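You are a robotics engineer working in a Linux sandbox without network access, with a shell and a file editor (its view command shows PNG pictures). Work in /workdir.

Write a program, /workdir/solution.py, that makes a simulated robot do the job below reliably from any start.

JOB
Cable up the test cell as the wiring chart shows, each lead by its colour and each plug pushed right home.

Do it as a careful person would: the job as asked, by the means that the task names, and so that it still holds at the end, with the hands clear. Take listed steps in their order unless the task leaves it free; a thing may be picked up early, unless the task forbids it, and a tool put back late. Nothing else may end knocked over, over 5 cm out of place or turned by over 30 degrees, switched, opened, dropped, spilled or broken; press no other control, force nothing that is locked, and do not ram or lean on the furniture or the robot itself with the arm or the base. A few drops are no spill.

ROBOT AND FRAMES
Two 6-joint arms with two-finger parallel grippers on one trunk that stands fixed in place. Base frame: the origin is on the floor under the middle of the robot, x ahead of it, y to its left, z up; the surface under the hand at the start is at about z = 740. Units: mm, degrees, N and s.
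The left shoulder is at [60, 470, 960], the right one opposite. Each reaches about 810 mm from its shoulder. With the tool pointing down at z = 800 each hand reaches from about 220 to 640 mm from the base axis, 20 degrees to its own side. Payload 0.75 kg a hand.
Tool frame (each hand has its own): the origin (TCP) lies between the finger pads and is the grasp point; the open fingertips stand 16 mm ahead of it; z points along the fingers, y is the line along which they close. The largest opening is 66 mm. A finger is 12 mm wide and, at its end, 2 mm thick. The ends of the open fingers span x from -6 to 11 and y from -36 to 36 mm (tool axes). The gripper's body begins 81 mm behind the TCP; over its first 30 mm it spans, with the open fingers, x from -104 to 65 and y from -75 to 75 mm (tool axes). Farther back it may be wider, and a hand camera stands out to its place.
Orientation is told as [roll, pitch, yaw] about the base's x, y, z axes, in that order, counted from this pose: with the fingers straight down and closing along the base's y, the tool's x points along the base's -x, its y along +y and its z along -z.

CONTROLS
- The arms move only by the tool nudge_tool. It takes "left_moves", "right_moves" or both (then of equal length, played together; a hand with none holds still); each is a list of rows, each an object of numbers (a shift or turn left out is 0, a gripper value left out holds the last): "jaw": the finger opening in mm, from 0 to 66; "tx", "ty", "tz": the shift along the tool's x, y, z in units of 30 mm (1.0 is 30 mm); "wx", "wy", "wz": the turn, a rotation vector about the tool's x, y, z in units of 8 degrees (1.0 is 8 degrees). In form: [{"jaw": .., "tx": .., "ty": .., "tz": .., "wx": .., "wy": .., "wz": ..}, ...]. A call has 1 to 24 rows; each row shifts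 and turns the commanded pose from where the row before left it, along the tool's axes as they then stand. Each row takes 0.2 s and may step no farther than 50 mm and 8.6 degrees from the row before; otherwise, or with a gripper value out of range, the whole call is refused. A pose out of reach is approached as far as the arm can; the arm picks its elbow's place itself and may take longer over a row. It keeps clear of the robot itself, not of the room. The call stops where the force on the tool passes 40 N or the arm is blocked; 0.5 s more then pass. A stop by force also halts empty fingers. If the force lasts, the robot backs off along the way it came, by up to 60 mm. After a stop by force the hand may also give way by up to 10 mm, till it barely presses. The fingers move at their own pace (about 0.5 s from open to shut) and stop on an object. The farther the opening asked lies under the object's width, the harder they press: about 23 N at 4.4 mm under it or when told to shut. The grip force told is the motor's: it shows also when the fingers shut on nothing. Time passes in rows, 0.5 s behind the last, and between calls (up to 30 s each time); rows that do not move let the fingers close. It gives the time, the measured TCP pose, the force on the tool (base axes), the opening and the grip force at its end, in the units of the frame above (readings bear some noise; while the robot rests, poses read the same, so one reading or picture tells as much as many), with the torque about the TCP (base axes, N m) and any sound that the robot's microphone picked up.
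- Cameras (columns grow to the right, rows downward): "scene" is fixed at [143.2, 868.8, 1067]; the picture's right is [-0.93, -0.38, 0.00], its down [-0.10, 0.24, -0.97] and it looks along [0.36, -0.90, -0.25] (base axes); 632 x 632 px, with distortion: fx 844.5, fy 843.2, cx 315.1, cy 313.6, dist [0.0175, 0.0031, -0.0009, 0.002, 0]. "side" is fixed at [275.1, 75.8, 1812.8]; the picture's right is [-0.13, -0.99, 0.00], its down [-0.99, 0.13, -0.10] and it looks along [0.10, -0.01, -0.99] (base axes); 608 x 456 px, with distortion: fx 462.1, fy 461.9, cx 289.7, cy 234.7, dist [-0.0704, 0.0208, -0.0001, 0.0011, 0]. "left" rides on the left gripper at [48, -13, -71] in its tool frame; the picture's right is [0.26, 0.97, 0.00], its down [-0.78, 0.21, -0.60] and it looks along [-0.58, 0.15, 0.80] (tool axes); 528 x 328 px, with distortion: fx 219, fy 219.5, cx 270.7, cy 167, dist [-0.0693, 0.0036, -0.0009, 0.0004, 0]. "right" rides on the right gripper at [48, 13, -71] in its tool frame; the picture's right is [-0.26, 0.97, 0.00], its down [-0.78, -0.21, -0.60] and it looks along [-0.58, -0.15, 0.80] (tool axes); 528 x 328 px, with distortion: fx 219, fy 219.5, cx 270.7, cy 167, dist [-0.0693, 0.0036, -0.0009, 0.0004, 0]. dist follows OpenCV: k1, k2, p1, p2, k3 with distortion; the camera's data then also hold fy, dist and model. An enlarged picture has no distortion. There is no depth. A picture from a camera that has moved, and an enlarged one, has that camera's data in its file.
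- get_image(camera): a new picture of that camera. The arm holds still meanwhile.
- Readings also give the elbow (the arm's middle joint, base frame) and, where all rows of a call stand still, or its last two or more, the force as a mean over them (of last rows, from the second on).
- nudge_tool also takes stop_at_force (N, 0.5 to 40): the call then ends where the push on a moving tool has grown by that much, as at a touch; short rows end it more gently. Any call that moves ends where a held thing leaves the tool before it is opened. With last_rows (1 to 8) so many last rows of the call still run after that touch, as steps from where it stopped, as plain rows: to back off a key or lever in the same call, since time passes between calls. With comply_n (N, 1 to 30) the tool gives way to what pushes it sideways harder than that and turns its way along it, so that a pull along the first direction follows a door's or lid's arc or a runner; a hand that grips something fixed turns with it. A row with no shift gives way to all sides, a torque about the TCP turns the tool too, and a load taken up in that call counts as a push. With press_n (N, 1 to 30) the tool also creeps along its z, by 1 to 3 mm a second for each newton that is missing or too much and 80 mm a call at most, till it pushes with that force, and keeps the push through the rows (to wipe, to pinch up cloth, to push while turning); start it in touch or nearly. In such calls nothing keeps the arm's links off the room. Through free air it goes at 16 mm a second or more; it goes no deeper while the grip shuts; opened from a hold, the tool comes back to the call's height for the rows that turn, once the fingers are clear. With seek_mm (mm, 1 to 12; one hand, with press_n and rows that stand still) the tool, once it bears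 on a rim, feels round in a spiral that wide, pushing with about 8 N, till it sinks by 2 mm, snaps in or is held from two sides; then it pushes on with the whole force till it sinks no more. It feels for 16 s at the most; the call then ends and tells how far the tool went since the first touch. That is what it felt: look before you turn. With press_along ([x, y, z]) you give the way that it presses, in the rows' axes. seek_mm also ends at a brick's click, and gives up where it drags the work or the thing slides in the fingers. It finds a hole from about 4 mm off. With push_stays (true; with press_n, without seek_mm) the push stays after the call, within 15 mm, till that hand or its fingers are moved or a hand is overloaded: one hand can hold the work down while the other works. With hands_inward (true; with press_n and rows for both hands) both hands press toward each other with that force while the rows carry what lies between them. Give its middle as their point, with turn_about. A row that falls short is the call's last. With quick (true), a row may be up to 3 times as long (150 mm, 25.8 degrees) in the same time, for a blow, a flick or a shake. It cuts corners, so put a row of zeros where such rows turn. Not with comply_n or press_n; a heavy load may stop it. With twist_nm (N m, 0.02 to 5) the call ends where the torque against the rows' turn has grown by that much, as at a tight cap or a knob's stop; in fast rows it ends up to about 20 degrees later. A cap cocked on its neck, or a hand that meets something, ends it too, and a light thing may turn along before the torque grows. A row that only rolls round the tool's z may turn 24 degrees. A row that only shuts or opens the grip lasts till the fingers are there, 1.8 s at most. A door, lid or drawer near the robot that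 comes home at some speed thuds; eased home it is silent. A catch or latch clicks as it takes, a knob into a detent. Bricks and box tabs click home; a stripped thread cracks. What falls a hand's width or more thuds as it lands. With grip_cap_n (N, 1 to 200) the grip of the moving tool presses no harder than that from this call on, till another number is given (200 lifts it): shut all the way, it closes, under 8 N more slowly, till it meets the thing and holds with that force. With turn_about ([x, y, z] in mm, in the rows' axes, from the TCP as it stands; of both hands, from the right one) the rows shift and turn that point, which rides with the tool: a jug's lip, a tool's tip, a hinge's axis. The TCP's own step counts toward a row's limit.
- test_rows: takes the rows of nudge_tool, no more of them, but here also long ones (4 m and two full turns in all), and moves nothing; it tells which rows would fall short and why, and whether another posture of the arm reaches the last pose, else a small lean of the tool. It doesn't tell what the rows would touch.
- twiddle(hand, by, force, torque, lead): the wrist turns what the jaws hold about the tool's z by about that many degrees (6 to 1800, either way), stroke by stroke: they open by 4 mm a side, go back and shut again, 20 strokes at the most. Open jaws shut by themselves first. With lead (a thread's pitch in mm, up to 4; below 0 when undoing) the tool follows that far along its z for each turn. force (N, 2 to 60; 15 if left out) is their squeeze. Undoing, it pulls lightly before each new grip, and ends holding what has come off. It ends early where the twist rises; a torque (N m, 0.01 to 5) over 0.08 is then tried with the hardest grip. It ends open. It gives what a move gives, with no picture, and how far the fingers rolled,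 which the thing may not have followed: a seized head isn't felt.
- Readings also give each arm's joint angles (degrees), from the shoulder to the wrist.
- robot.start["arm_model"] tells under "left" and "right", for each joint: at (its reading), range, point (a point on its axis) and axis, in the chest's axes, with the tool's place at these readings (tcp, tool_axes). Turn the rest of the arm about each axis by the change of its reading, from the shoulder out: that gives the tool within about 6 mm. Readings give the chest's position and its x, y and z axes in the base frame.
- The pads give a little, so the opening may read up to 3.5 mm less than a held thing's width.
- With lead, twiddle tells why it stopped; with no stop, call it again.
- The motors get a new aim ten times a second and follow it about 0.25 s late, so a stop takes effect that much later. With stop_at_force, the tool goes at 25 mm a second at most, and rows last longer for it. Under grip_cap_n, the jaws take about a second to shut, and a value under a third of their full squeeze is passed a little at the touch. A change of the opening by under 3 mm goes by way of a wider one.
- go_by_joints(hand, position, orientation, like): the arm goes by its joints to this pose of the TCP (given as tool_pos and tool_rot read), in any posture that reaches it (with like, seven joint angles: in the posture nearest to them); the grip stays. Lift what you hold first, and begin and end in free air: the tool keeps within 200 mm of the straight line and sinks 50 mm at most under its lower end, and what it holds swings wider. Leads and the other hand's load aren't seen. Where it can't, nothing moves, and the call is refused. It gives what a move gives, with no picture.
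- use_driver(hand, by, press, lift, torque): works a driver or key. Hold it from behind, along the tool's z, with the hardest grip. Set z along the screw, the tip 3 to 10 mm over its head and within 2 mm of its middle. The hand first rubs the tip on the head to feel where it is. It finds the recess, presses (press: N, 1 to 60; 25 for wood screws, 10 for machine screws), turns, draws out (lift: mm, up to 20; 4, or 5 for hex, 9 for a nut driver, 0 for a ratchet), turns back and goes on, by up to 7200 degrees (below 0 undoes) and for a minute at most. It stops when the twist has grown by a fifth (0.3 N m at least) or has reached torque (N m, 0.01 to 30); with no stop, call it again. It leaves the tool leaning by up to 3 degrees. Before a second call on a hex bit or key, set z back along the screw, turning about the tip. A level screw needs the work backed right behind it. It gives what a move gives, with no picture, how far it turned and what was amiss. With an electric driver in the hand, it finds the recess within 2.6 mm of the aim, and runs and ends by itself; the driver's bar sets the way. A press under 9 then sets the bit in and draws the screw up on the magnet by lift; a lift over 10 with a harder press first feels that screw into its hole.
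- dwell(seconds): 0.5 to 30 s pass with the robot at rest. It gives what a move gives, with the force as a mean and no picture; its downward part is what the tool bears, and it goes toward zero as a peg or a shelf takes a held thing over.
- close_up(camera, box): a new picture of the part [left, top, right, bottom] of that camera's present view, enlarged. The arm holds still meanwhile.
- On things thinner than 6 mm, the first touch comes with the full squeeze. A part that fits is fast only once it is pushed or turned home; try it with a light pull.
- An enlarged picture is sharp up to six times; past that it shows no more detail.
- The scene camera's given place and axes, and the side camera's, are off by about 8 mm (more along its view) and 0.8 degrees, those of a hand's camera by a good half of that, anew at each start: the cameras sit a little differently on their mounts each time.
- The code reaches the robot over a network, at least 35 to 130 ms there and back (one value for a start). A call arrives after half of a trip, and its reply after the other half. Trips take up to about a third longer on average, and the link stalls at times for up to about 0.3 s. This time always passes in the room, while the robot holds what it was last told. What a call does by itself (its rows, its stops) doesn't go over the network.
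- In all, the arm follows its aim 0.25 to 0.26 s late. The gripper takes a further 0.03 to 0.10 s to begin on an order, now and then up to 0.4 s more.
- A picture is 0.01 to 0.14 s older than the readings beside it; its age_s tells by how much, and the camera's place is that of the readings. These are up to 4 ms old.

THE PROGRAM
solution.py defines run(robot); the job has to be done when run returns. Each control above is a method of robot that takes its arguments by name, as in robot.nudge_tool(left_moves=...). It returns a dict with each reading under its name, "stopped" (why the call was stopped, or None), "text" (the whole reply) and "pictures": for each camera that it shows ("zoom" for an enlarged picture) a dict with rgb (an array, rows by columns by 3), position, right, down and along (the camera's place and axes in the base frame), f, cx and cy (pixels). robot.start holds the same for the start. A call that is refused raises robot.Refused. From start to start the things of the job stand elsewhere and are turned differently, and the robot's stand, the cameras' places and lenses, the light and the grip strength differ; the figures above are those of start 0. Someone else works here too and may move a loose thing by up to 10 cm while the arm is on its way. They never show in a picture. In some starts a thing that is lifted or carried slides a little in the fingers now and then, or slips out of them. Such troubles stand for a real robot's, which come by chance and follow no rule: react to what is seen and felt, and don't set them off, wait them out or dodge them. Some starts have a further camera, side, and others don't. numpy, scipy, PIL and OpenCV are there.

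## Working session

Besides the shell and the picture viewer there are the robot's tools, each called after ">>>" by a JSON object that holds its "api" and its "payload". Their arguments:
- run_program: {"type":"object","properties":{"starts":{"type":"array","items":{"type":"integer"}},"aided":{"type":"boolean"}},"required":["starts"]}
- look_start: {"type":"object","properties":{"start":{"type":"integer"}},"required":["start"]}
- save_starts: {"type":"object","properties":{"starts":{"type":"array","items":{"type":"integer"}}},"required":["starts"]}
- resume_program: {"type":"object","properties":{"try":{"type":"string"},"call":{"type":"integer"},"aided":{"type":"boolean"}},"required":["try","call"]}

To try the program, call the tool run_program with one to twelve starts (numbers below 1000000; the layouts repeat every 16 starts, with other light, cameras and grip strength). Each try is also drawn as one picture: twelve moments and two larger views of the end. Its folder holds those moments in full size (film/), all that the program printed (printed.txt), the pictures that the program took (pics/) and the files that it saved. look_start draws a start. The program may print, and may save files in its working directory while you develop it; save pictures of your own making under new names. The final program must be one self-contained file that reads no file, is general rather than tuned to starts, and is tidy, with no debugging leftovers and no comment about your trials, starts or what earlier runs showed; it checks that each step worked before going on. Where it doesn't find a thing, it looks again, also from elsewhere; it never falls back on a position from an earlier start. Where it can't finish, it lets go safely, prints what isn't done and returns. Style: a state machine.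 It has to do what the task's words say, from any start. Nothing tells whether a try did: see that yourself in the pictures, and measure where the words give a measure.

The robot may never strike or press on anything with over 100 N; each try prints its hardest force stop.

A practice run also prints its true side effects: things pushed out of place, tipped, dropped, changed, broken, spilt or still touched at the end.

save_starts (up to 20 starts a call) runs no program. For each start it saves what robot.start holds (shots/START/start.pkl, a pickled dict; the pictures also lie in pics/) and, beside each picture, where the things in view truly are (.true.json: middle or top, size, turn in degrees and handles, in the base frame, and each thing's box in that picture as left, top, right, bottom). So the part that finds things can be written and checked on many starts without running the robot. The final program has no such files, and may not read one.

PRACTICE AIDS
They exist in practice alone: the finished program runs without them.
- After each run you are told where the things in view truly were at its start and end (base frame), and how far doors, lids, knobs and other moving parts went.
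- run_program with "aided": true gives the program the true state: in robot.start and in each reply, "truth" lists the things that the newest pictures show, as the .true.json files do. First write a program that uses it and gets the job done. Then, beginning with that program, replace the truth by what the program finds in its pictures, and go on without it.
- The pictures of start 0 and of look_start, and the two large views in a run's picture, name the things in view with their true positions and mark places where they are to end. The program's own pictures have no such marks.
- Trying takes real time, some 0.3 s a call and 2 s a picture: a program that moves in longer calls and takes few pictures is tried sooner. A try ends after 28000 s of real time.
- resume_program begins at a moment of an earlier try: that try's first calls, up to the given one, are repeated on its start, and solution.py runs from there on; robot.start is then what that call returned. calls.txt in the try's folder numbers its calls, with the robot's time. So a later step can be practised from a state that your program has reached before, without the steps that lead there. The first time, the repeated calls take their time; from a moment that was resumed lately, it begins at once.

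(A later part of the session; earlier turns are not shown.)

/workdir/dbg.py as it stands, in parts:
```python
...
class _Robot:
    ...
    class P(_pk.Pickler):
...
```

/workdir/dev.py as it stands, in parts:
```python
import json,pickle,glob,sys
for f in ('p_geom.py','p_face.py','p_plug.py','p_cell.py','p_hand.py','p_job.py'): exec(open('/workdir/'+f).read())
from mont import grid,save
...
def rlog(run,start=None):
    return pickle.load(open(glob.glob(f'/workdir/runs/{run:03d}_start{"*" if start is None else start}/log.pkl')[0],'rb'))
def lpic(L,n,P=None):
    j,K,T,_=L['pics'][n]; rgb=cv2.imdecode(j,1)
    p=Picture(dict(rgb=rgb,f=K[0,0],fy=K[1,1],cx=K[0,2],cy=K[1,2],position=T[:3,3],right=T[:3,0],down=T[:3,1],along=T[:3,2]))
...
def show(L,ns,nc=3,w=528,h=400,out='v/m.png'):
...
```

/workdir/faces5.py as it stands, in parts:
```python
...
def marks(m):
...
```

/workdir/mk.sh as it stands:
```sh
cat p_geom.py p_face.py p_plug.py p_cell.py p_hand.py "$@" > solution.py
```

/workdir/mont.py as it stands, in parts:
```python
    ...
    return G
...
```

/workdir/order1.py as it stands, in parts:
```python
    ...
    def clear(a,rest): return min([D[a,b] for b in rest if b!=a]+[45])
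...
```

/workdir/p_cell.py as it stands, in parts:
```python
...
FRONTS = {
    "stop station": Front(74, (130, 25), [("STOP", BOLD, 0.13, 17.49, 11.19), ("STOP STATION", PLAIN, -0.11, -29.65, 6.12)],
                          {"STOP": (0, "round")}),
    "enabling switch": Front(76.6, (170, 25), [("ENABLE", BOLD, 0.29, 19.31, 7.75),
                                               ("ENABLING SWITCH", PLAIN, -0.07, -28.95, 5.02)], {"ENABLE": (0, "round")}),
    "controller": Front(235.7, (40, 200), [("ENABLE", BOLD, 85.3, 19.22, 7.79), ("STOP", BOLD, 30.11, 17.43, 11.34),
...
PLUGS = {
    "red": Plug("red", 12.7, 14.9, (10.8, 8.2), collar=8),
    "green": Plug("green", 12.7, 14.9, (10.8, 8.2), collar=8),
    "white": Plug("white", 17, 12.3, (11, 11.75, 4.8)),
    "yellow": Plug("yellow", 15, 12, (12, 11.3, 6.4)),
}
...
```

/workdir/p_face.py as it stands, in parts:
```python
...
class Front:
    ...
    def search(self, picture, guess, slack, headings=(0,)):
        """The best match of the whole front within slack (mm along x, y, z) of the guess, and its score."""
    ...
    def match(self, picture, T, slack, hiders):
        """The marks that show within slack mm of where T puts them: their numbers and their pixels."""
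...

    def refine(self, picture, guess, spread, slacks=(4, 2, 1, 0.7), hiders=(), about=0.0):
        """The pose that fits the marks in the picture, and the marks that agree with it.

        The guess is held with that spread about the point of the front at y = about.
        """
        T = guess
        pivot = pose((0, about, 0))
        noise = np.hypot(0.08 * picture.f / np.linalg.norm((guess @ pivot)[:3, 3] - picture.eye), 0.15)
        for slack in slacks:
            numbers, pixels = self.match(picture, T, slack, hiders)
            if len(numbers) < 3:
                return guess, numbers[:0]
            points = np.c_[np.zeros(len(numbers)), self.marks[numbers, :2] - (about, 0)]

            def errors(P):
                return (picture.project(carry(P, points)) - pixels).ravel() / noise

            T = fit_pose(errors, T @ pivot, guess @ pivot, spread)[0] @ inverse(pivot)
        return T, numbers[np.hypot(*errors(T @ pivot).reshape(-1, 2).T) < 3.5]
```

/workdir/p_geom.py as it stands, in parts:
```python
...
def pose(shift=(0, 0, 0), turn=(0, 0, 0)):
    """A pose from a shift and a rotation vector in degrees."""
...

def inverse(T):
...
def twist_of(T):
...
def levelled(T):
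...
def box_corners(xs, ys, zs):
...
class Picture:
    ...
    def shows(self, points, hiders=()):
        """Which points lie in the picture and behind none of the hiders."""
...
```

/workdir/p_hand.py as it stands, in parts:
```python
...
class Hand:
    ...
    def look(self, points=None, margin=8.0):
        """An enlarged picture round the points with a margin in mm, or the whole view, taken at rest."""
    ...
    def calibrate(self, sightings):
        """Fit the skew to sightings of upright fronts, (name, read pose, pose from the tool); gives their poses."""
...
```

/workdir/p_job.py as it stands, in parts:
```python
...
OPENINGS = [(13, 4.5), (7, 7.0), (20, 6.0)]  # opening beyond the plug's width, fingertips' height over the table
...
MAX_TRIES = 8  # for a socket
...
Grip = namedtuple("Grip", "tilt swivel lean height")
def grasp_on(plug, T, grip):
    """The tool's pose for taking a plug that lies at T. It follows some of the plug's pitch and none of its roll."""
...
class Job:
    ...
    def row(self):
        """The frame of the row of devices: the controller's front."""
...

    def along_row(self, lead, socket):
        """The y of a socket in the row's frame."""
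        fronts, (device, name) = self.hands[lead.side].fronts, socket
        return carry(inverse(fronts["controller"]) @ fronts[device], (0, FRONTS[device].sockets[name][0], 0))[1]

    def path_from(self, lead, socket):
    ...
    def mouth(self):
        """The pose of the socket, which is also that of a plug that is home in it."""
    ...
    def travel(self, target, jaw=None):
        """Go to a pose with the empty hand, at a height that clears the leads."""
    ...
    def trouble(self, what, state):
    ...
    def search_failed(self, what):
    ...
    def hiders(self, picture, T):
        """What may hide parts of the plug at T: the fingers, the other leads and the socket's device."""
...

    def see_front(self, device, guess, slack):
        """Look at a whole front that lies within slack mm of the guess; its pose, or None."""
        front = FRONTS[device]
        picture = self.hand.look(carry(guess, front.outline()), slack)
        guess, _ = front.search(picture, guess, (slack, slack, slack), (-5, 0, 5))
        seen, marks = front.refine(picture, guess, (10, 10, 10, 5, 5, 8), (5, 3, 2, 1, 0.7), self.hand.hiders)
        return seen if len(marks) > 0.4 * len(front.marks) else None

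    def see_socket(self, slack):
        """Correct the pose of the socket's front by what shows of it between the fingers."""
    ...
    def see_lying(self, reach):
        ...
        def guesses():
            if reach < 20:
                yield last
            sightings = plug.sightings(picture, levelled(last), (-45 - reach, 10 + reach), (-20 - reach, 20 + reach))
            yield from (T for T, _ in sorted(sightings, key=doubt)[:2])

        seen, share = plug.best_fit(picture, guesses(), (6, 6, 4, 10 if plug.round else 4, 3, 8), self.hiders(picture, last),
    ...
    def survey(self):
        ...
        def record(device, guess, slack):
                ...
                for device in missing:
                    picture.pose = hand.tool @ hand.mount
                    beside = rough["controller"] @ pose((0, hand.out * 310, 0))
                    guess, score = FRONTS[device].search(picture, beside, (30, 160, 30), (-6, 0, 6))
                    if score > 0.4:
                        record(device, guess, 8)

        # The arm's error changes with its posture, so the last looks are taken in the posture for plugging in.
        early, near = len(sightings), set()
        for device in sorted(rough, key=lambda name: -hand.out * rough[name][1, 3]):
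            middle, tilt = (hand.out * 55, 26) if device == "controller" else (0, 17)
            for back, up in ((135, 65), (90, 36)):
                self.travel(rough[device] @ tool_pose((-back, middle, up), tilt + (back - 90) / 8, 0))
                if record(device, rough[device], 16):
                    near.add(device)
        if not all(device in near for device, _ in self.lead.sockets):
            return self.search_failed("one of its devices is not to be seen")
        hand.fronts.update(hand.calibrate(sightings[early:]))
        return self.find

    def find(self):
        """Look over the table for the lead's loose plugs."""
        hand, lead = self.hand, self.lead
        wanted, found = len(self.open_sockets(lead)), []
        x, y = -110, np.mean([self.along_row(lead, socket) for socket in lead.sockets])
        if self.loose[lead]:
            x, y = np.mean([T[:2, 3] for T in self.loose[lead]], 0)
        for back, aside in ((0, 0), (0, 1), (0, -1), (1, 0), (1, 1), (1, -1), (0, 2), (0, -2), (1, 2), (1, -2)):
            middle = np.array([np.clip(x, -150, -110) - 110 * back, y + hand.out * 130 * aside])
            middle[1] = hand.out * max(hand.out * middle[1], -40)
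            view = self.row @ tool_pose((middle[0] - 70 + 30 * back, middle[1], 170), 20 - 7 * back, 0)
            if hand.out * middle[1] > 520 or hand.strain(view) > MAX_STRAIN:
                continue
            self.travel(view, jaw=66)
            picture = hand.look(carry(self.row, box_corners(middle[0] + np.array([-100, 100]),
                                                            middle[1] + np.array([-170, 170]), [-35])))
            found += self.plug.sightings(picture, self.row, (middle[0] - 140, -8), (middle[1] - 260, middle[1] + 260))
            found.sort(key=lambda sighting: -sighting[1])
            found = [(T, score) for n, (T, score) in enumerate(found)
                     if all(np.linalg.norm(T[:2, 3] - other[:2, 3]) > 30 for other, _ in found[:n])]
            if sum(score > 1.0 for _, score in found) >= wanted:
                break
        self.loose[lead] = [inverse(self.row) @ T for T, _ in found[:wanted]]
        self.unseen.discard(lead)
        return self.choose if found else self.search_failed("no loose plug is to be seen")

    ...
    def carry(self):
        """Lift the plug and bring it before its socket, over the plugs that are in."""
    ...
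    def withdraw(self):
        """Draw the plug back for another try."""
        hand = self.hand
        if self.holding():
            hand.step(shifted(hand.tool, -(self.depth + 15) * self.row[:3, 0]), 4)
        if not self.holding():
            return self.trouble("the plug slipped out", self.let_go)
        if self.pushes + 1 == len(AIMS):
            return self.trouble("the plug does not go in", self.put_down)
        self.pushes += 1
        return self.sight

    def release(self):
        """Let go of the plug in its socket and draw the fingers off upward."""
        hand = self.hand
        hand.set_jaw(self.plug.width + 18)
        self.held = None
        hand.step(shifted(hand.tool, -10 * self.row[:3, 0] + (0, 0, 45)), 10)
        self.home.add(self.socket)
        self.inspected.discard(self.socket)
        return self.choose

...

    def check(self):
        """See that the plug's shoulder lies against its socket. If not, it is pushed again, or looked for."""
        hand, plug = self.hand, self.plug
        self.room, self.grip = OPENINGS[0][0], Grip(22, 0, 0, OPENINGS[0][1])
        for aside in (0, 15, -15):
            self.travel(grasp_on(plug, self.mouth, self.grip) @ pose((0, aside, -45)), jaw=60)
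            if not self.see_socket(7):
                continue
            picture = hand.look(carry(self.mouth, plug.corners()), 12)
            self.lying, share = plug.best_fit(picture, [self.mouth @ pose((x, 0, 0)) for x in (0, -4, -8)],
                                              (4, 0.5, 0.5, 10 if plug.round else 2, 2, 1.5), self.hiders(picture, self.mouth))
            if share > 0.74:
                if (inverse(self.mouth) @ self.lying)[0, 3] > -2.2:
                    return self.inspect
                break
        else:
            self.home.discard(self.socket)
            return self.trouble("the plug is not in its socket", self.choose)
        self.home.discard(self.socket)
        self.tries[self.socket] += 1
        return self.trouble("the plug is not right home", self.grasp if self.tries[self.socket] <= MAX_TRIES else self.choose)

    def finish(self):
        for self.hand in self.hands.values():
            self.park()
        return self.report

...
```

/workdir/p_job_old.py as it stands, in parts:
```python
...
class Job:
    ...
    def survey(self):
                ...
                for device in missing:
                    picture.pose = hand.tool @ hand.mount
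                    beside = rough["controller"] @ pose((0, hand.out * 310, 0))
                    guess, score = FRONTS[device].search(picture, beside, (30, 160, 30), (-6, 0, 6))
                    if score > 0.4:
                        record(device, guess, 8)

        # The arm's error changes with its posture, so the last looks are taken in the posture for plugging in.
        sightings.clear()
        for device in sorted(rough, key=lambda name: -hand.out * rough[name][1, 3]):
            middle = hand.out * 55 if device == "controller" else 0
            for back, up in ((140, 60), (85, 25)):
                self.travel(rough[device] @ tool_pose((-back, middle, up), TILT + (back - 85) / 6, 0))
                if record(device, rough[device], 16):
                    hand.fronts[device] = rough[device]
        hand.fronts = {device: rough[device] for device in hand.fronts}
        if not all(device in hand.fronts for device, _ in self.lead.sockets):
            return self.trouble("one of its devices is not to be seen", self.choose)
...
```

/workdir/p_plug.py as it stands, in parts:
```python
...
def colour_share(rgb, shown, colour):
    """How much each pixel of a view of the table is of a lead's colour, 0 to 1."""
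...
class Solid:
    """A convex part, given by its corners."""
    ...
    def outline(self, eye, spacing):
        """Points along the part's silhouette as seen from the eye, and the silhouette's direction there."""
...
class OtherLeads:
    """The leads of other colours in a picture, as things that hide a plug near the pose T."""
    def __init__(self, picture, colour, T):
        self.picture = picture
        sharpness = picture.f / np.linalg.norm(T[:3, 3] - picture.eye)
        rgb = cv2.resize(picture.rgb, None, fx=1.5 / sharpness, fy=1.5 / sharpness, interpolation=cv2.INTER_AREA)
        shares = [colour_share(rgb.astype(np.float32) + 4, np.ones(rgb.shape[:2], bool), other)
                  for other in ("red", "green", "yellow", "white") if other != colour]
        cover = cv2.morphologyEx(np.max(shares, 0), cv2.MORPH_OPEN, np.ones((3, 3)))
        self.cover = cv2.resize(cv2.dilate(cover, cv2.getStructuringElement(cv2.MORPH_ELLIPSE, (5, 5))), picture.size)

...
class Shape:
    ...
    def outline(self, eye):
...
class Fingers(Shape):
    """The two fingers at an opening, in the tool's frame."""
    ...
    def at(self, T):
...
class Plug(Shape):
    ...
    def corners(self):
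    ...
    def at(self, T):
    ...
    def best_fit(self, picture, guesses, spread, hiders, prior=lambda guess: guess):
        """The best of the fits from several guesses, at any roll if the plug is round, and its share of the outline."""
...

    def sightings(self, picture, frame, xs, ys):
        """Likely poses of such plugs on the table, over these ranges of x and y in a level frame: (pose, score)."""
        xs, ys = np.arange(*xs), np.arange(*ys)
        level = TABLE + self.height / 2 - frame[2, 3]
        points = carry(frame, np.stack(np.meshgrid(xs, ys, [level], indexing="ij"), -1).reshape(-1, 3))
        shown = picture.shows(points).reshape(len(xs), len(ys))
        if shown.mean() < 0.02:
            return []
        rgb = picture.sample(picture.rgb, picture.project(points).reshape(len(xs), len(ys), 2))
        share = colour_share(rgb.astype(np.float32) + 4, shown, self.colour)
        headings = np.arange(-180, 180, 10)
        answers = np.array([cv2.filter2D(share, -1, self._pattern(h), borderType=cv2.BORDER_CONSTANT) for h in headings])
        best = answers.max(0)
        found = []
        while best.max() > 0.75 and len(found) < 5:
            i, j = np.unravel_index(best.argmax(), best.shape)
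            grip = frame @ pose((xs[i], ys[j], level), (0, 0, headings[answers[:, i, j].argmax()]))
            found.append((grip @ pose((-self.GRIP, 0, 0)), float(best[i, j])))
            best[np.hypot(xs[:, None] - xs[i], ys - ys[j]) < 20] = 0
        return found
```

View /workdir/v/m.png

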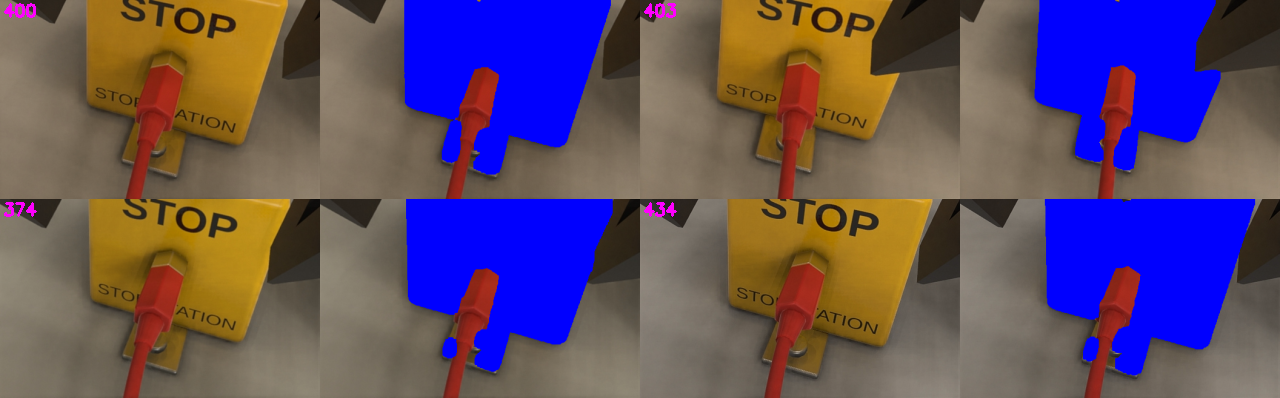

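```bash
cd /workdir && grep -n -B12 -A22 "white lead: the plug is not where" runs/023_start0/printed.txt | cut -c1-200; python3 pushes.py 23 | cut -c1-190 | grep -v "start8 [4-7]..\|start12 [4-8].."
```

```text
337-   [253] bear 0 nose [9.51 0.91 0.18] [-0.1 -0.2  0.5] F [-1.9 -1.2 -0.1] M [-0.03 -0.17  0.  ]
338-[253] release white  t=335.6
339-   [254] jaw 35 34.8 F [ 2.3  2.1 -0.4]
340-   [255] step to [ 475. -208.  840.] miss [ 1.27  0.48  1.89  0.31 -0.37 -0.06] F [ 6.4  5.2 -3.7] 34.8
341-[255] choose white  t=339.6
342-[255] find white  t=339.6
343-   [257] sightings [([-53.0, 3.0], 10, 1.26)]
344-[257] choose white  t=343.2
345-[257] approach white ('controller', 'USB') t=343.2
346-   grip Grip(tilt=22, swivel=0, lean=0, height=4.5)
347-   [259] sightings [([-50.0, 2.0], 10, 1.26)]
348-   [259] plug 0.67 [480.78  -7.59 752.29  -2.83 -32.78  -1.57] in hand [ 29.51   0.48 -72.09  -2.83 -33.02  -2.86] 
349:white lead: the plug is not where it was seen
350-[259] choose white  t=346.3
351-[259] find white  t=346.3
352-   [261] sightings [([-51.0, 4.0], 10, 1.29)]
353-[261] choose white  t=349.4
354-[261] approach white ('controller', 'USB') t=349.4
355-   grip Grip(tilt=22, swivel=0, lean=8, height=5.833333333333333)
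356-   [263] sightings [([-51.0, 3.0], 10, 1.27)]
357-   [263] plug 1.0 [483.67  -7.59 743.04   0.54   2.45  -2.38] in hand [ 26.87  -0.88 -72.46  -7.41   1.98  -3.57] 
358-   grip Grip(tilt=29, swivel=0, lean=0, height=7.0)
359-[263] grasp white  t=352.9
360-   [264] step to [462.  -7. 785.] miss [-2.53 -0.3  -2.08 -0.09  0.3  -0.19] F [-4.8 -6.9  2. ] 23.9
361-   [265] plug 1.0 [484.3   -8.38 744.67  -0.19   2.13  -2.71] in hand [  4.24  -0.16 -20.19  -0.13  -0.63  -0.15] 
362-   [266] step to [462.  -7. 774.] miss [ 0.01  1.64  2.09  0.29 -0.11  0.28] F [-4.4 -6.3  3.5] 23.9
363-   [267] step to [462.  -7. 774.] miss [ 0.12 -0.73 -0.9  -0.14  0.04 -0.25] F [ -6.9 -10.4   2.6] 23.9
364-   [268] adv to [462.  -7. 762.] miss [ 2.1   1.24  3.79  0.52 -0.44  0.01] F [1.2 2.2 2.7] 23.9
365-   [269] plug 0.98 [484.94  -8.6  745.31  -0.29   1.78  -2.75] in hand [-1.41 -1.71 -3.31 -0.87  0.06 -0.06] 
366-   [270] step to [463.  -8. 763.] miss [-1.43 -2.04 -2.32 -0.06  0.18 -0.07] F [-1.9 -2.8  2.5] 23.9
367-   [271] plug 1.0 [484.7   -8.72 745.41  -0.2    1.48  -2.55] in hand [ 1.06  1.93  2.37 -0.17 -0.48  0.27] 
368-   [272] jaw 0 16.1 F [-5.7 -6.9  4.3]
369-[272] carry white  t=364.9
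370-   [273] step to [442.  -6. 820.] miss [-1.47 -2.08 -5.66 -0.34  0.24  0.32] F [ 7.9 12.7 -5.2] 16.1
371-   [274] step to [428. -86. 820.] miss [-1.96 -1.2  -2.71 -0.66  0.22  0.09] F [ 6.9  9.1 -4. ] 16.1
023_start0 77 yellow network sw try 0 OK   n 12 F 18 at0 [-0.11  1.09 -0.04] end [13.69  1.21  0.62] relaxed [13.94  0.88  0.73]
023_start0 115 green  controller try 0 OK   n 11 F 15 at0 [-0.91 -0.17  0.17] end [11.94 -0.09 -0.29] relaxed [11.88  0.12 -0.59]
023_start0 151 red    stop stati try 0 OK   n 13 F 15 at0 [-0.44  0.12 -0.38] end [13.01  0.61 -1.15] relaxed [13.46  0.69 -1.21]
023_start0 190 yellow controller try 0 FAIL n 4 F 6 at0 [0.4  0.39 0.33] end [0.61 1.45 0.69] relaxed [0.46 1.07 0.59]
023_start0 206 yellow controller try 1 OK   n 13 F 24 at0 [ 0.72 -0.29  0.42] end [11.42  1.41  0.14] relaxed [12.06  0.27  0.58]
023_start0 242 white  cell camer try 0 OK   n 11 F 18 at0 [-0.17 -0.05  0.78] end [9.46 1.37 0.02] relaxed [9.51 0.91 0.18]
023_start0 285 white  controller try 0 FAIL n 5 F 6 at0 [ 0.64  1.02 -0.01] end [ 1.13  1.54 -0.09] relaxed [ 1.65  0.74 -0.32]
023_start0 302 white  controller try 1 OK   n 12 F 24 at0 [0.43 0.24 0.16] end [10.08  1.43  0.34] relaxed [10.39  0.47  0.35]
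023_start0 339 red    controller try 0 OK   n 10 F 15 at0 [ 0.44  0.07 -0.15] end [10.14 -0.45  0.86] relaxed [10.02 -0.01  0.61]
023_start0 374 green  enabling s try 0 OK   n 12 F 15 at0 [ 0.73  0.3  -0.41] end [11.06 -0.37 -0.6 ] relaxed [11.05 -0.07 -0.56]
023_start12 118 yellow controller try 0 FAIL n 6 F 12 at0 [0.51 0.5  1.11] end [ 1.45  2.29 -0.19] relaxed [1.   2.49 0.08]
023_start12 136 yellow controller try 1 FAIL n 6 F 12 at0 [ 0.1  -0.44 -0.08] end [1.58 2.32 0.21] relaxed [1.15 2.35 0.21]
023_start12 154 yellow controller try 2 OK   n 14 F 24 at0 [ 0.14 -0.48 -0.87] end [13.37 -0.37 -0.05] relaxed [13.01  0.01 -0.09]
023_start12 193 white  cell camer try 0 FAIL n 4 F 6 at0 [ 0.04  4.22 -0.07] end [ 0.04  4.22 -0.07] relaxed [-0.7   6.13 -0.09]
023_start12 209 white  cell camer try 1 OK   n 10 F 18 at0 [ 0.92  0.7  -0.72] end [10.96  0.26 -0.38] relaxed [10.94  0.31 -0.32]
023_start12 247 yellow network sw try 0 OK   n 12 F 15 at0 [-0.56  0.04 -0.82] end [13.21 -0.26 -0.7 ] relaxed [13.2  -0.26 -0.7 ]
023_start12 284 green  controller try 0 OK   n 11 F 12 at0 [-0.23 -0.32  0.34] end [10.92  0.4   0.13] relaxed [10.64  0.52  0.26]
023_start12 321 red    controller try 0 FAIL n 5 F 6 at0 [ 0.29  2.71 -4.49] end [ 0.32  2.2  -4.71] relaxed [-0.63  2.86 -7.63]
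023_start12 338 red    controller try 1 OK   n 10 F 12 at0 [-0.47  0.58  0.04] end [10.64 -0.08  0.27] relaxed [10.48 -0.09  0.43]
023_start12 375 green  enabling s try 0 OK   n 10 F 12 at0 [0.42 0.41 0.19] end [ 9.45 -0.29 -0.16] relaxed [ 9.47 -0.29 -0.06]
023_start8 118 yellow controller try 0 OK   n 14 F 24 at0 [ 1.14 -0.57 -0.52] end [13.21  0.09 -0.25] relaxed [12.8   0.39 -0.02]
023_start8 157 white  cell camer try 0 OK   n 13 F 18 at0 [-0.46  0.93  1.71] end [11.29  0.83  0.57] relaxed [11.2   0.96  0.55]
023_start8 193 yellow network sw try 0 OK   n 10 F 15 at0 [0.06 0.5  0.53] end [11.2   0.22 -1.05] relaxed [11.46  0.25 -0.93]
023_start8 228 green  enabling s try 0 OK   n 11 F 15 at0 [ 0.71 -0.79 -1.11] end [11.23  0.57 -0.72] relaxed [11.4   0.34 -0.76]
023_start8 264 green  controller try 0 OK   n 10 F 9 at0 [ 0.05  0.81 -1.27] end [12.42  0.86 -0.67] relaxed [12.29  0.64 -0.48]
023_start8 299 red    controller try 0 FAIL n 5 F 6 at0 [-0.01 -2.19 -1.09] end [-0.01 -2.19 -1.09] relaxed [-0.22 -2.63 -0.04]
023_start8 316 red    controller try 1 OK   n 9 F 15 at0 [2.11 0.68 0.61] end [9.88 1.27 0.69] relaxed [10.36  0.93  1.05]
023_start8 350 red    stop stati try 0 OK   n 10 F 15 at0 [-0.22  0.39 -0.77] end [10.73  0.2  -0.47] relaxed [10.95  0.08 -0.47]
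023_start9 408 yellow network sw try 0 OK   n 13 F 18 at0 [ 0.06  0.02 -0.07] end [13.16 -0.31  0.64] relaxed [13.06 -0.33  0.54]
023_start9 459 white  controller try 0 OK   n 12 F 24 at0 [0.25 1.48 0.58] end [10.91  0.8   1.58] relaxed [11.27  0.49  1.53]
023_start9 496 yellow controller try 0 FAIL n 4 F 6 at0 [ 0.11 -0.31  0.98] end [0.97 2.47 0.  ] relaxed [0.91 2.51 0.21]
023_start9 512 yellow controller try 1 OK   n 13 F 24 at0 [-0.15  0.07 -0.23] end [12.64  0.12 -0.1 ] relaxed [12.89 -0.32 -0.35]
023_start9 561 white  cell camer try 0 OK   n 11 F 24 at0 [ 0.78  1.51 -3.26] end [10.78  1.61  1.27] relaxed [10.89  1.43  1.27]
```

```bash
cd /workdir && grep -h "^\[[0-9]*\] \(approach\|hand_over\|find\|survey\)" runs/023_start0/printed.txt | head -32; grep -h SEAT runs/023_start*/printed.txt | sed 's/.*plug \([0-9.]*\).*SEAT/\1/' 
```

```text
[1] survey green  t=0.0
[23] find green  t=26.6
[26] find red  t=31.1
[29] survey white  t=1.5
[51] find white  t=59.5
[54] find yellow  t=64.0
[56] approach yellow ('network switch', '2') t=66.0
[91] find yellow  t=113.0
[94] approach green ('controller', 'ENABLE') t=34.5
[128] find green  t=164.8
[130] approach red ('stop station', 'STOP') t=167.9
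[166] find red  t=216.2
[169] approach yellow ('controller', 'LAN') t=117.9
[221] approach white ('cell camera', 'USB') t=293.7
[255] find white  t=339.6
[257] approach white ('controller', 'USB') t=343.2
[259] find white  t=346.3
[261] approach white ('controller', 'USB') t=349.4
[318] approach red ('controller', 'STOP') t=221.0
[351] approach green ('enabling switch', 'ENABLE') t=475.2
[406] find red  t=535.7
[420] approach red ('stop station', 'STOP') t=560.3
[422] find red  t=563.9
[436] approach red ('stop station', 'STOP') t=588.6
[438] find red  t=592.2
[452] approach red ('stop station', 'STOP') t=616.9
[454] find red  t=620.4
[468] approach red ('stop station', 'STOP') t=645.4
[470] find red  t=648.9
[484] approach red ('stop station', 'STOP') t=673.7
[486] find red  t=677.2
[500] approach red ('stop station', 'STOP') t=701.8
0.95', array([-1.2 , -0.08,  0.77,  0.87,  2.69,  0.25]))
0.98', array([-0.53, -0.12,  0.13, -0.81,  2.35,  0.23]))
1.0', array([ 0.04, -0.2 , -0.66,  0.44,  0.9 ,  0.62]))
1.0', array([ 0.77,  0.49, -0.63,  0.16,  0.76, -1.64]))
1.0', array([-1.12,  0.38, -0.12,  0.4 ,  1.08, -0.41]))
1.0', array([-0.58, -0.04, -0.19,  0.09,  2.42,  1.84]))
1.0', array([-0.28, -0.2 , -0.1 ,  0.91,  1.06,  1.52]))
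0.97', array([-1.4 , -0.18,  0.73, -0.62,  2.38,  0.52]))
0.98', array([-0.95, -0.29,  0.29, -0.75,  1.54,  0.03]))
0.96', array([-1.36, -0.04, -0.31, -0.01,  0.57,  0.65]))
0.99', array([ 0.98,  0.38, -0.68,  0.7 ,  0.6 ,  0.04]))
1.0', array([-0.63,  0.24, -0.15,  0.36,  0.54,  0.04]))
1.0', array([-0.44,  0.29, -0.46,  0.68,  1.05,  0.05]))
1.0', array([ 0.14,  0.12, -0.29, -0.28,  0.13,  0.41]))
0.94', array([-1.86, -0.09,  0.95,  0.74,  3.5 , -0.32]))
0.94', array([-0.92, -0.21,  0.51, -1.83,  3.55,  0.31]))
1.0', array([-0.23,  0.02, -0.57,  0.5 ,  1.42,  0.56]))
1.0', array([-0.34,  0.28, -0.87,  0.48,  0.65, -0.04]))
1.0', array([-0.75,  0.36,  0.15,  0.28,  1.78,  0.16]))
1.0', array([-0.89,  0.11, -0.18,  0.38,  1.27,  1.14]))
1.0', array([-0.08,  0.04, -0.36, -0.62,  0.13,  0.47]))
1.0', array([ 0.76,  0.36, -0.85,  0.96,  1.03, -0.23]))
1.0', array([-0.61,  0.19,  0.15,  0.22,  2.75,  0.68]))
1.0', array([-0.03,  0.2 , -0.3 ,  0.6 ,  0.77,  0.52]))
1.0', array([ 0.25, -0.04, -0.45, -0.13,  0.81,  0.83]))
```

```bash
cd /workdir && cat > q2.py <<'E'
from dev import *
L=rlog(23,0); show(L,[257,259,263,269,271,276],3)
E
python3 q2.py
```

```text
(no output)
```

View /workdir/v/m.png

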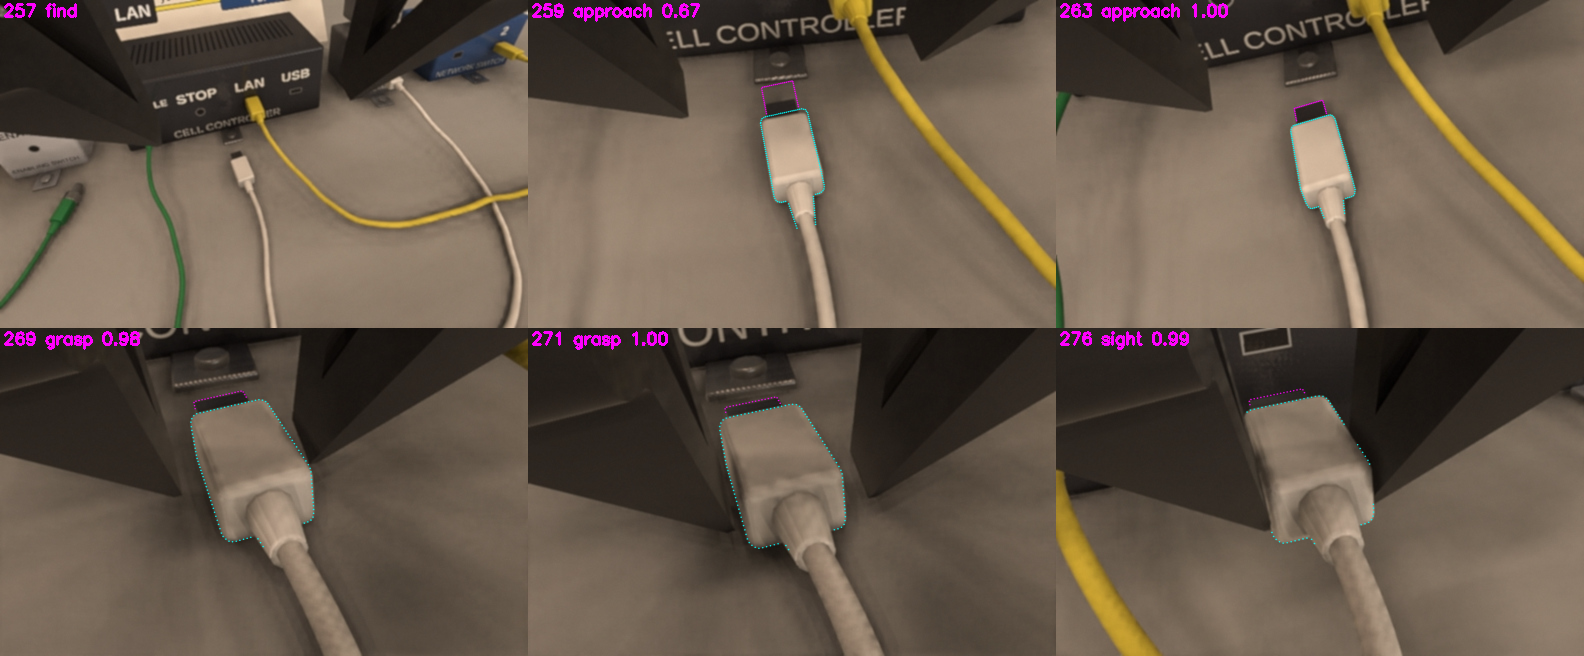

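```bash
cd /workdir && cp p_job.py p_job_023.py && python3 - <<'E'
import re
def sub(f,a,b):
    s=open(f).read(); assert s.count(a)==1,(f,a,s.count(a)); open(f,'w').write(s.replace(a,b))
sub('p_plug.py','''        shares = [colour_share(rgb.astype(np.float32) + 4, np.ones(rgb.shape[:2], bool), other)
                  for other in ("red", "green", "yellow", "white") if other != colour]
''','''        # What is yellow round a red plug is the stop station behind it.
        others = {"red", "green", "yellow", "white"} - {colour, "yellow" if colour == "red" else None}
        shares = [colour_share(rgb.astype(np.float32) + 4, np.ones(rgb.shape[:2], bool), other) for other in others]
''')
sub('p_plug.py','def sightings(self, picture, frame, xs, ys):','def sightings(self, picture, frame, xs, ys, hiders):')
sub('p_plug.py','shown = picture.shows(points).reshape(len(xs), len(ys))','shown = picture.shows(points, hiders).reshape(len(xs), len(ys))')
sub('p_job.py','''    def along_row(self, lead, socket):
        """The y of a socket in the row's frame."""
        fronts, (device, name) = self.hands[lead.side].fronts, socket
        return carry(inverse(fronts["controller"]) @ fronts[device], (0, FRONTS[device].sockets[name][0], 0))[1]
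''','''    def socket_in_row(self, lead, socket):
        fronts, (device, name) = self.hands[lead.side].fronts, socket
        return inverse(fronts["controller"]) @ fronts[device] @ pose((0, FRONTS[device].sockets[name][0], 0))

    def along_row(self, lead, socket):
        return self.socket_in_row(lead, socket)[1, 3]
''')
sub('p_job.py','''    def see_front(self, device, guess, slack):
        """Look at a whole front that lies within slack mm of the guess; its pose, or None."""
        front = FRONTS[device]
        picture = self.hand.look(carry(guess, front.outline()), slack)
        guess, _ = front.search(picture, guess, (slack, slack, slack), (-5, 0, 5))
''','''    def seated(self):
        """The room that the lead's plugs take in their sockets: nothing seen there is a loose plug."""
        room = box_corners([-40, 5], [-12, 12], [-10, 12])
        return [Solid(carry(self.row @ self.socket_in_row(self.lead, socket), room))
                for socket in self.lead.sockets if socket in self.home]

    def see_front(self, device, guess, slack):
        """Look at a whole front that lies within slack mm of the guess; its pose, or None."""
        front = FRONTS[device]
        picture = self.hand.look(carry(guess, front.outline()), slack)
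        guess, _ = front.search(picture, guess, (slack, slack, min(slack, 30)), (-5, 0, 5))
        if slack > 20:
            return self.see_front(device, guess, 10)
''')
sub('p_job.py','''            sightings = plug.sightings(picture, levelled(last), (-45 - reach, 10 + reach), (-20 - reach, 20 + reach))
            yield from (T for T, _ in sorted(sightings, key=doubt)[:2])
''','''            sightings = plug.sightings(picture, levelled(last), (-45 - reach, 10 + reach), (-20 - reach, 20 + reach),
                                       self.seated())
            yield from (T @ pose((x, 0, 0)) for T, _ in sorted(sightings, key=doubt)[:2] for x in (0, -4, 4))
''')
sub('p_job.py','''            found += self.plug.sightings(picture, self.row, (middle[0] - 140, -8), (middle[1] - 260, middle[1] + 260))
''','''            found += self.plug.sightings(picture, self.row, (middle[0] - 140, -8), (middle[1] - 260, middle[1] + 260),
                                         self.seated())
''')
sub('p_job.py','''        early, near = len(sightings), set()
''','''        sightings.clear()
''')
sub('p_job.py','''                if record(device, rough[device], 16):
                    near.add(device)
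        if not all(device in near for device, _ in self.lead.sockets):
            return self.search_failed("one of its devices is not to be seen")
        hand.fronts.update(hand.calibrate(sightings[early:]))
        return self.find
''','''                if not record(device, rough[device], 16):
                    record(device, rough[device], 60)
        near = {device: rough[device] for device, _, _ in sightings}
        if not all(device in near for device, _ in self.lead.sockets):
            return self.search_failed("one of its devices is not to be seen")
        hand.fronts.update(near)
        return self.find
''')
E
cat > q2.py <<'E'
from dev import *
import time
L=rlog(23,0); k=[k for tag,m,k in L['log'] if tag=='sight' and k['pic']['n']==259][0]
e=[k for tag,m,k in L['log'] if tag=='plug' and k['pic']['n']==259][0]
p=lpic(L,259,k['pic']['pose']); P=PLUGS['white']
for x in (0,-4,4):
    T=k['found'][0][0]@pose((x,0,0)); t=time.time()
    r=P.best_fit(p,[T],(6,6,4,4,3,8),Fingers(e['gap']).at(e['tool'])+[OtherLeads(p,'white',T)],lambda T:levelled(T)); print(x,r[1],twist_of(r[0]),time.time()-t)
for s,ns in ((0,(400,403,406)),(8,(374,377,380)),(12,(434,437,440))):
    L=rlog(23,s); P=PLUGS['red']
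    for n in ns:
        k=[k for tag,m,k in L['log'] if tag=='front' and k['pic']['n']==n-1][0]; T=k['T']; p=lpic(L,n)
        H=Fingers(k['gap']).at(k['tool'])+[OtherLeads(p,'red',T),Solid(carry(T, box_corners([0, 40], [-25, 25], [-25, 25])))]
        r=P.best_fit(p,[T@pose((x,0,0)) for x in (0,-4,-8)],(4,.5,.5,10,2,1.5),H); print(s,n,r[1],twist_of(inverse(T)@r[0]))
L=rlog(23,9)
for n in (21,23,43):
    k=[k for tag,m,k in L['log'] if tag=='front' and k['pic']['n']==n][0]; p=lpic(L,n); t=time.time()
    g,sc=FRONTS['controller'].search(p,pose((505,-46,780),(0,0,-15)),(60,60,30),(-5,0,5)); print(n,sc,twist_of(g),time.time()-t)
E
python3 q2.py
```

```text
0 0.6630434782608695 [480.83  -7.6  752.2   -2.91 -32.6   -1.62] 0.06782102584838867
-4 1.0 [483.2   -7.96 743.83   0.14   2.24  -2.53] 0.03369545936584473
4 0.5365853658536586 [489.22  -7.9  748.22  -2.77  -9.27  -1.37] 0.06084418296813965
0 400 0.9894736842105263 [ 0.63 -0.05 -0.99 -0.02  1.39  0.31]
0 403 0.9797979797979798 [ 0.45  0.11 -0.75  0.36  1.38  0.11]
0 406 0.9897959183673469 [ 0.08 -0.1  -0.51 -1.26  1.47  0.44]
8 374 1.0 [-0.09  0.03 -1.04  0.85  0.78  0.43]
8 377 0.9705882352941176 [-0.32 -0.11 -0.97  1.45  1.19  0.27]
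8 380 0.9809523809523809 [-0.6  -0.05 -0.69 -0.42  1.34  0.6 ]
12 434 1.0 [-0.16 -0.11 -0.56 -0.22  1.76  0.76]
12 437 0.98989898989899 [-0.2  -0.13 -0.64 -0.28  1.78  0.58]
12 440 1.0 [-0.19 -0.13 -0.38 -1.84  1.03  0.86]
21 0.6694873571395874 [507.61 -36.25 781.47  -2.98   0.39 -15.  ] 0.605156660079956
23 0.6345601677894592 [508.13 -28.27 783.     0.     0.   -10.  ] 0.7373907566070557
43 0.6463803052902222 [506.39 -38.12 782.     0.     0.   -10.  ] 0.5628321170806885
```

```bash
cd /workdir && python3 - <<'E'
def sub(f,a,b):
    s=open(f).read(); assert s.count(a)==1,(f,a,s.count(a)); open(f,'w').write(s.replace(a,b))
s=open('p_job.py').read()
i=s.index('    def check(self):'); j=s.index('    def finish(self):')
s=s[:i]+'''    def check(self):
        """See that the plug's shoulder lies against its socket. If not, it is pushed again, or looked for."""
        hand, plug, (device, name) = self.hand, self.plug, self.socket
        self.room, self.grip = OPENINGS[0][0], Grip(22, 0, 0, OPENINGS[0][1])
        for aside in (0, 15, -15):
            self.travel(grasp_on(plug, self.mouth, self.grip) @ pose((0, aside, -45)), jaw=60)
            if not self.see_socket(7):
                continue
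            picture = hand.look(carry(self.mouth, plug.corners()), 12)
            self.lying, share = plug.best_fit(picture, [self.mouth @ pose((x, 0, 0)) for x in (0, -4, -8)],
                                              (4, 0.5, 0.5, 10 if plug.round else 2, 2, 1.5), self.hiders(picture, self.mouth))
            if share > 0.74 and (inverse(self.mouth) @ self.lying)[0, 3] > -3:
                return self.inspect
            if share > 0.74 or FRONTS[device].shows_empty(picture, self.front, name):
                self.home.discard(self.socket)
                self.unseen.add(self.lead)
                self.tries[self.socket] += 1
                again = share > 0.74 and self.tries[self.socket] <= MAX_TRIES
                return self.trouble("the plug is not right home", self.grasp if again else self.choose)
        return self.trouble(f"the plug went into the {device}, but cannot be made out there", self.inspect)

'''+s[j:]
open('p_job.py','w').write(s)
sub('p_job.py','-(self.depth + 15) * self.row[:3, 0]','-(self.depth + 15) * self.mouth[:3, 0]')
sub('p_job.py','-10 * self.row[:3, 0] + (0, 0, 45)','-10 * self.mouth[:3, 0] + (0, 0, 45)')
sub('p_face.py','''    def refine(self, picture, guess, spread, slacks=(4, 2, 1, 0.7), hiders=(), about=0.0):''','''    def shows_empty(self, picture, T, name):
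        """Whether the picture shows the whole rim of a socket."""
        y, z = self.marks[self.match(picture, T, 1.5, ())[0], :2].T
        return (np.hypot(y - self.sockets[name][0], z) < 8).sum() == 4

    def refine(self, picture, guess, spread, slacks=(4, 2, 1, 0.7), hiders=(), about=0.0):''')
E
cat > q2.py <<'E'
from dev import *
# shows_empty on check pictures (seated) and on survey pictures (empty)
for s in (0,8,12):
    L=rlog(23,s); out=[]
    for tag,m,k in L['log']:
        if tag=='front' and k['state'] in('check','survey') and len(k['marks'])>3:
            p=lpic(L,k['pic']['n'],k['pic']['pose']); F=FRONTS[k['name']]
            out.append((k['state'][0],k['name'][:4],''.join(str(int(F.shows_empty(p,k['T'],n))) for n,(y,_) in F.sockets.items() if k['state']=='survey' or y==k['about'])))
    print(s,out)
E
python3 q2.py; sh mk.sh p_job.py dbg.py && python3 -c "import solution"
```

```text
0 [('s', 'cont', '1111'), ('s', 'enab', '1'), ('s', 'stop', '1'), ('s', 'stop', '1'), ('s', 'stop', '1'), ('s', 'enab', '1'), ('s', 'enab', '1'), ('s', 'cont', '1100'), ('s', 'cont', '1100'), ('s', 'cont', '1111'), ('s', 'cell', '1'), ('s', 'netw', '11'), ('s', 'netw', '11'), ('s', 'netw', '11'), ('s', 'cell', '1'), ('s', 'cell', '1'), ('s', 'cont', '0011'), ('s', 'cont', '0011'), ('c', 'cont', '0'), ('c', 'cont', '0'), ('c', 'enab', '0'), ('c', 'stop', '0'), ('c', 'stop', '0'), ('c', 'stop', '0'), ('c', 'netw', '0'), ('c', 'cell', '0'), ('c', 'cont', '0'), ('c', 'cont', '0')]
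8 [('s', 'cont', '1111'), ('s', 'enab', '1'), ('s', 'stop', '1'), ('s', 'stop', '1'), ('s', 'stop', '1'), ('s', 'enab', '1'), ('s', 'enab', '1'), ('s', 'cont', '1100'), ('s', 'cont', '1100'), ('s', 'cont', '1111'), ('s', 'cell', '1'), ('s', 'netw', '11'), ('s', 'netw', '11'), ('s', 'netw', '11'), ('s', 'cell', '1'), ('s', 'cell', '1'), ('s', 'cont', '0011'), ('s', 'cont', '0011'), ('c', 'cont', '0'), ('c', 'cont', '0'), ('c', 'enab', '0'), ('c', 'stop', '0'), ('c', 'stop', '0'), ('c', 'stop', '0'), ('c', 'netw', '0'), ('c', 'cell', '0'), ('c', 'cont', '0'), ('c', 'cont', '0')]
12 [('s', 'cont', '1111'), ('s', 'enab', '1'), ('s', 'stop', '1'), ('s', 'stop', '1'), ('s', 'stop', '1'), ('s', 'enab', '1'), ('s', 'enab', '1'), ('s', 'cont', '1100'), ('s', 'cont', '1100'), ('s', 'cont', '1111'), ('s', 'cell', '1'), ('s', 'netw', '11'), ('s', 'netw', '11'), ('s', 'netw', '11'), ('s', 'cell', '1'), ('s', 'cell', '1'), ('s', 'cont', '0011'), ('s', 'cont', '0011'), ('c', 'cont', '0'), ('c', 'cont', '0'), ('c', 'enab', '0'), ('c', 'stop', '0'), ('c', 'stop', '0'), ('c', 'stop', '0'), ('c', 'netw', '0'), ('c', 'cell', '0'), ('c', 'cont', '0'), ('c', 'cont', '0')]
```

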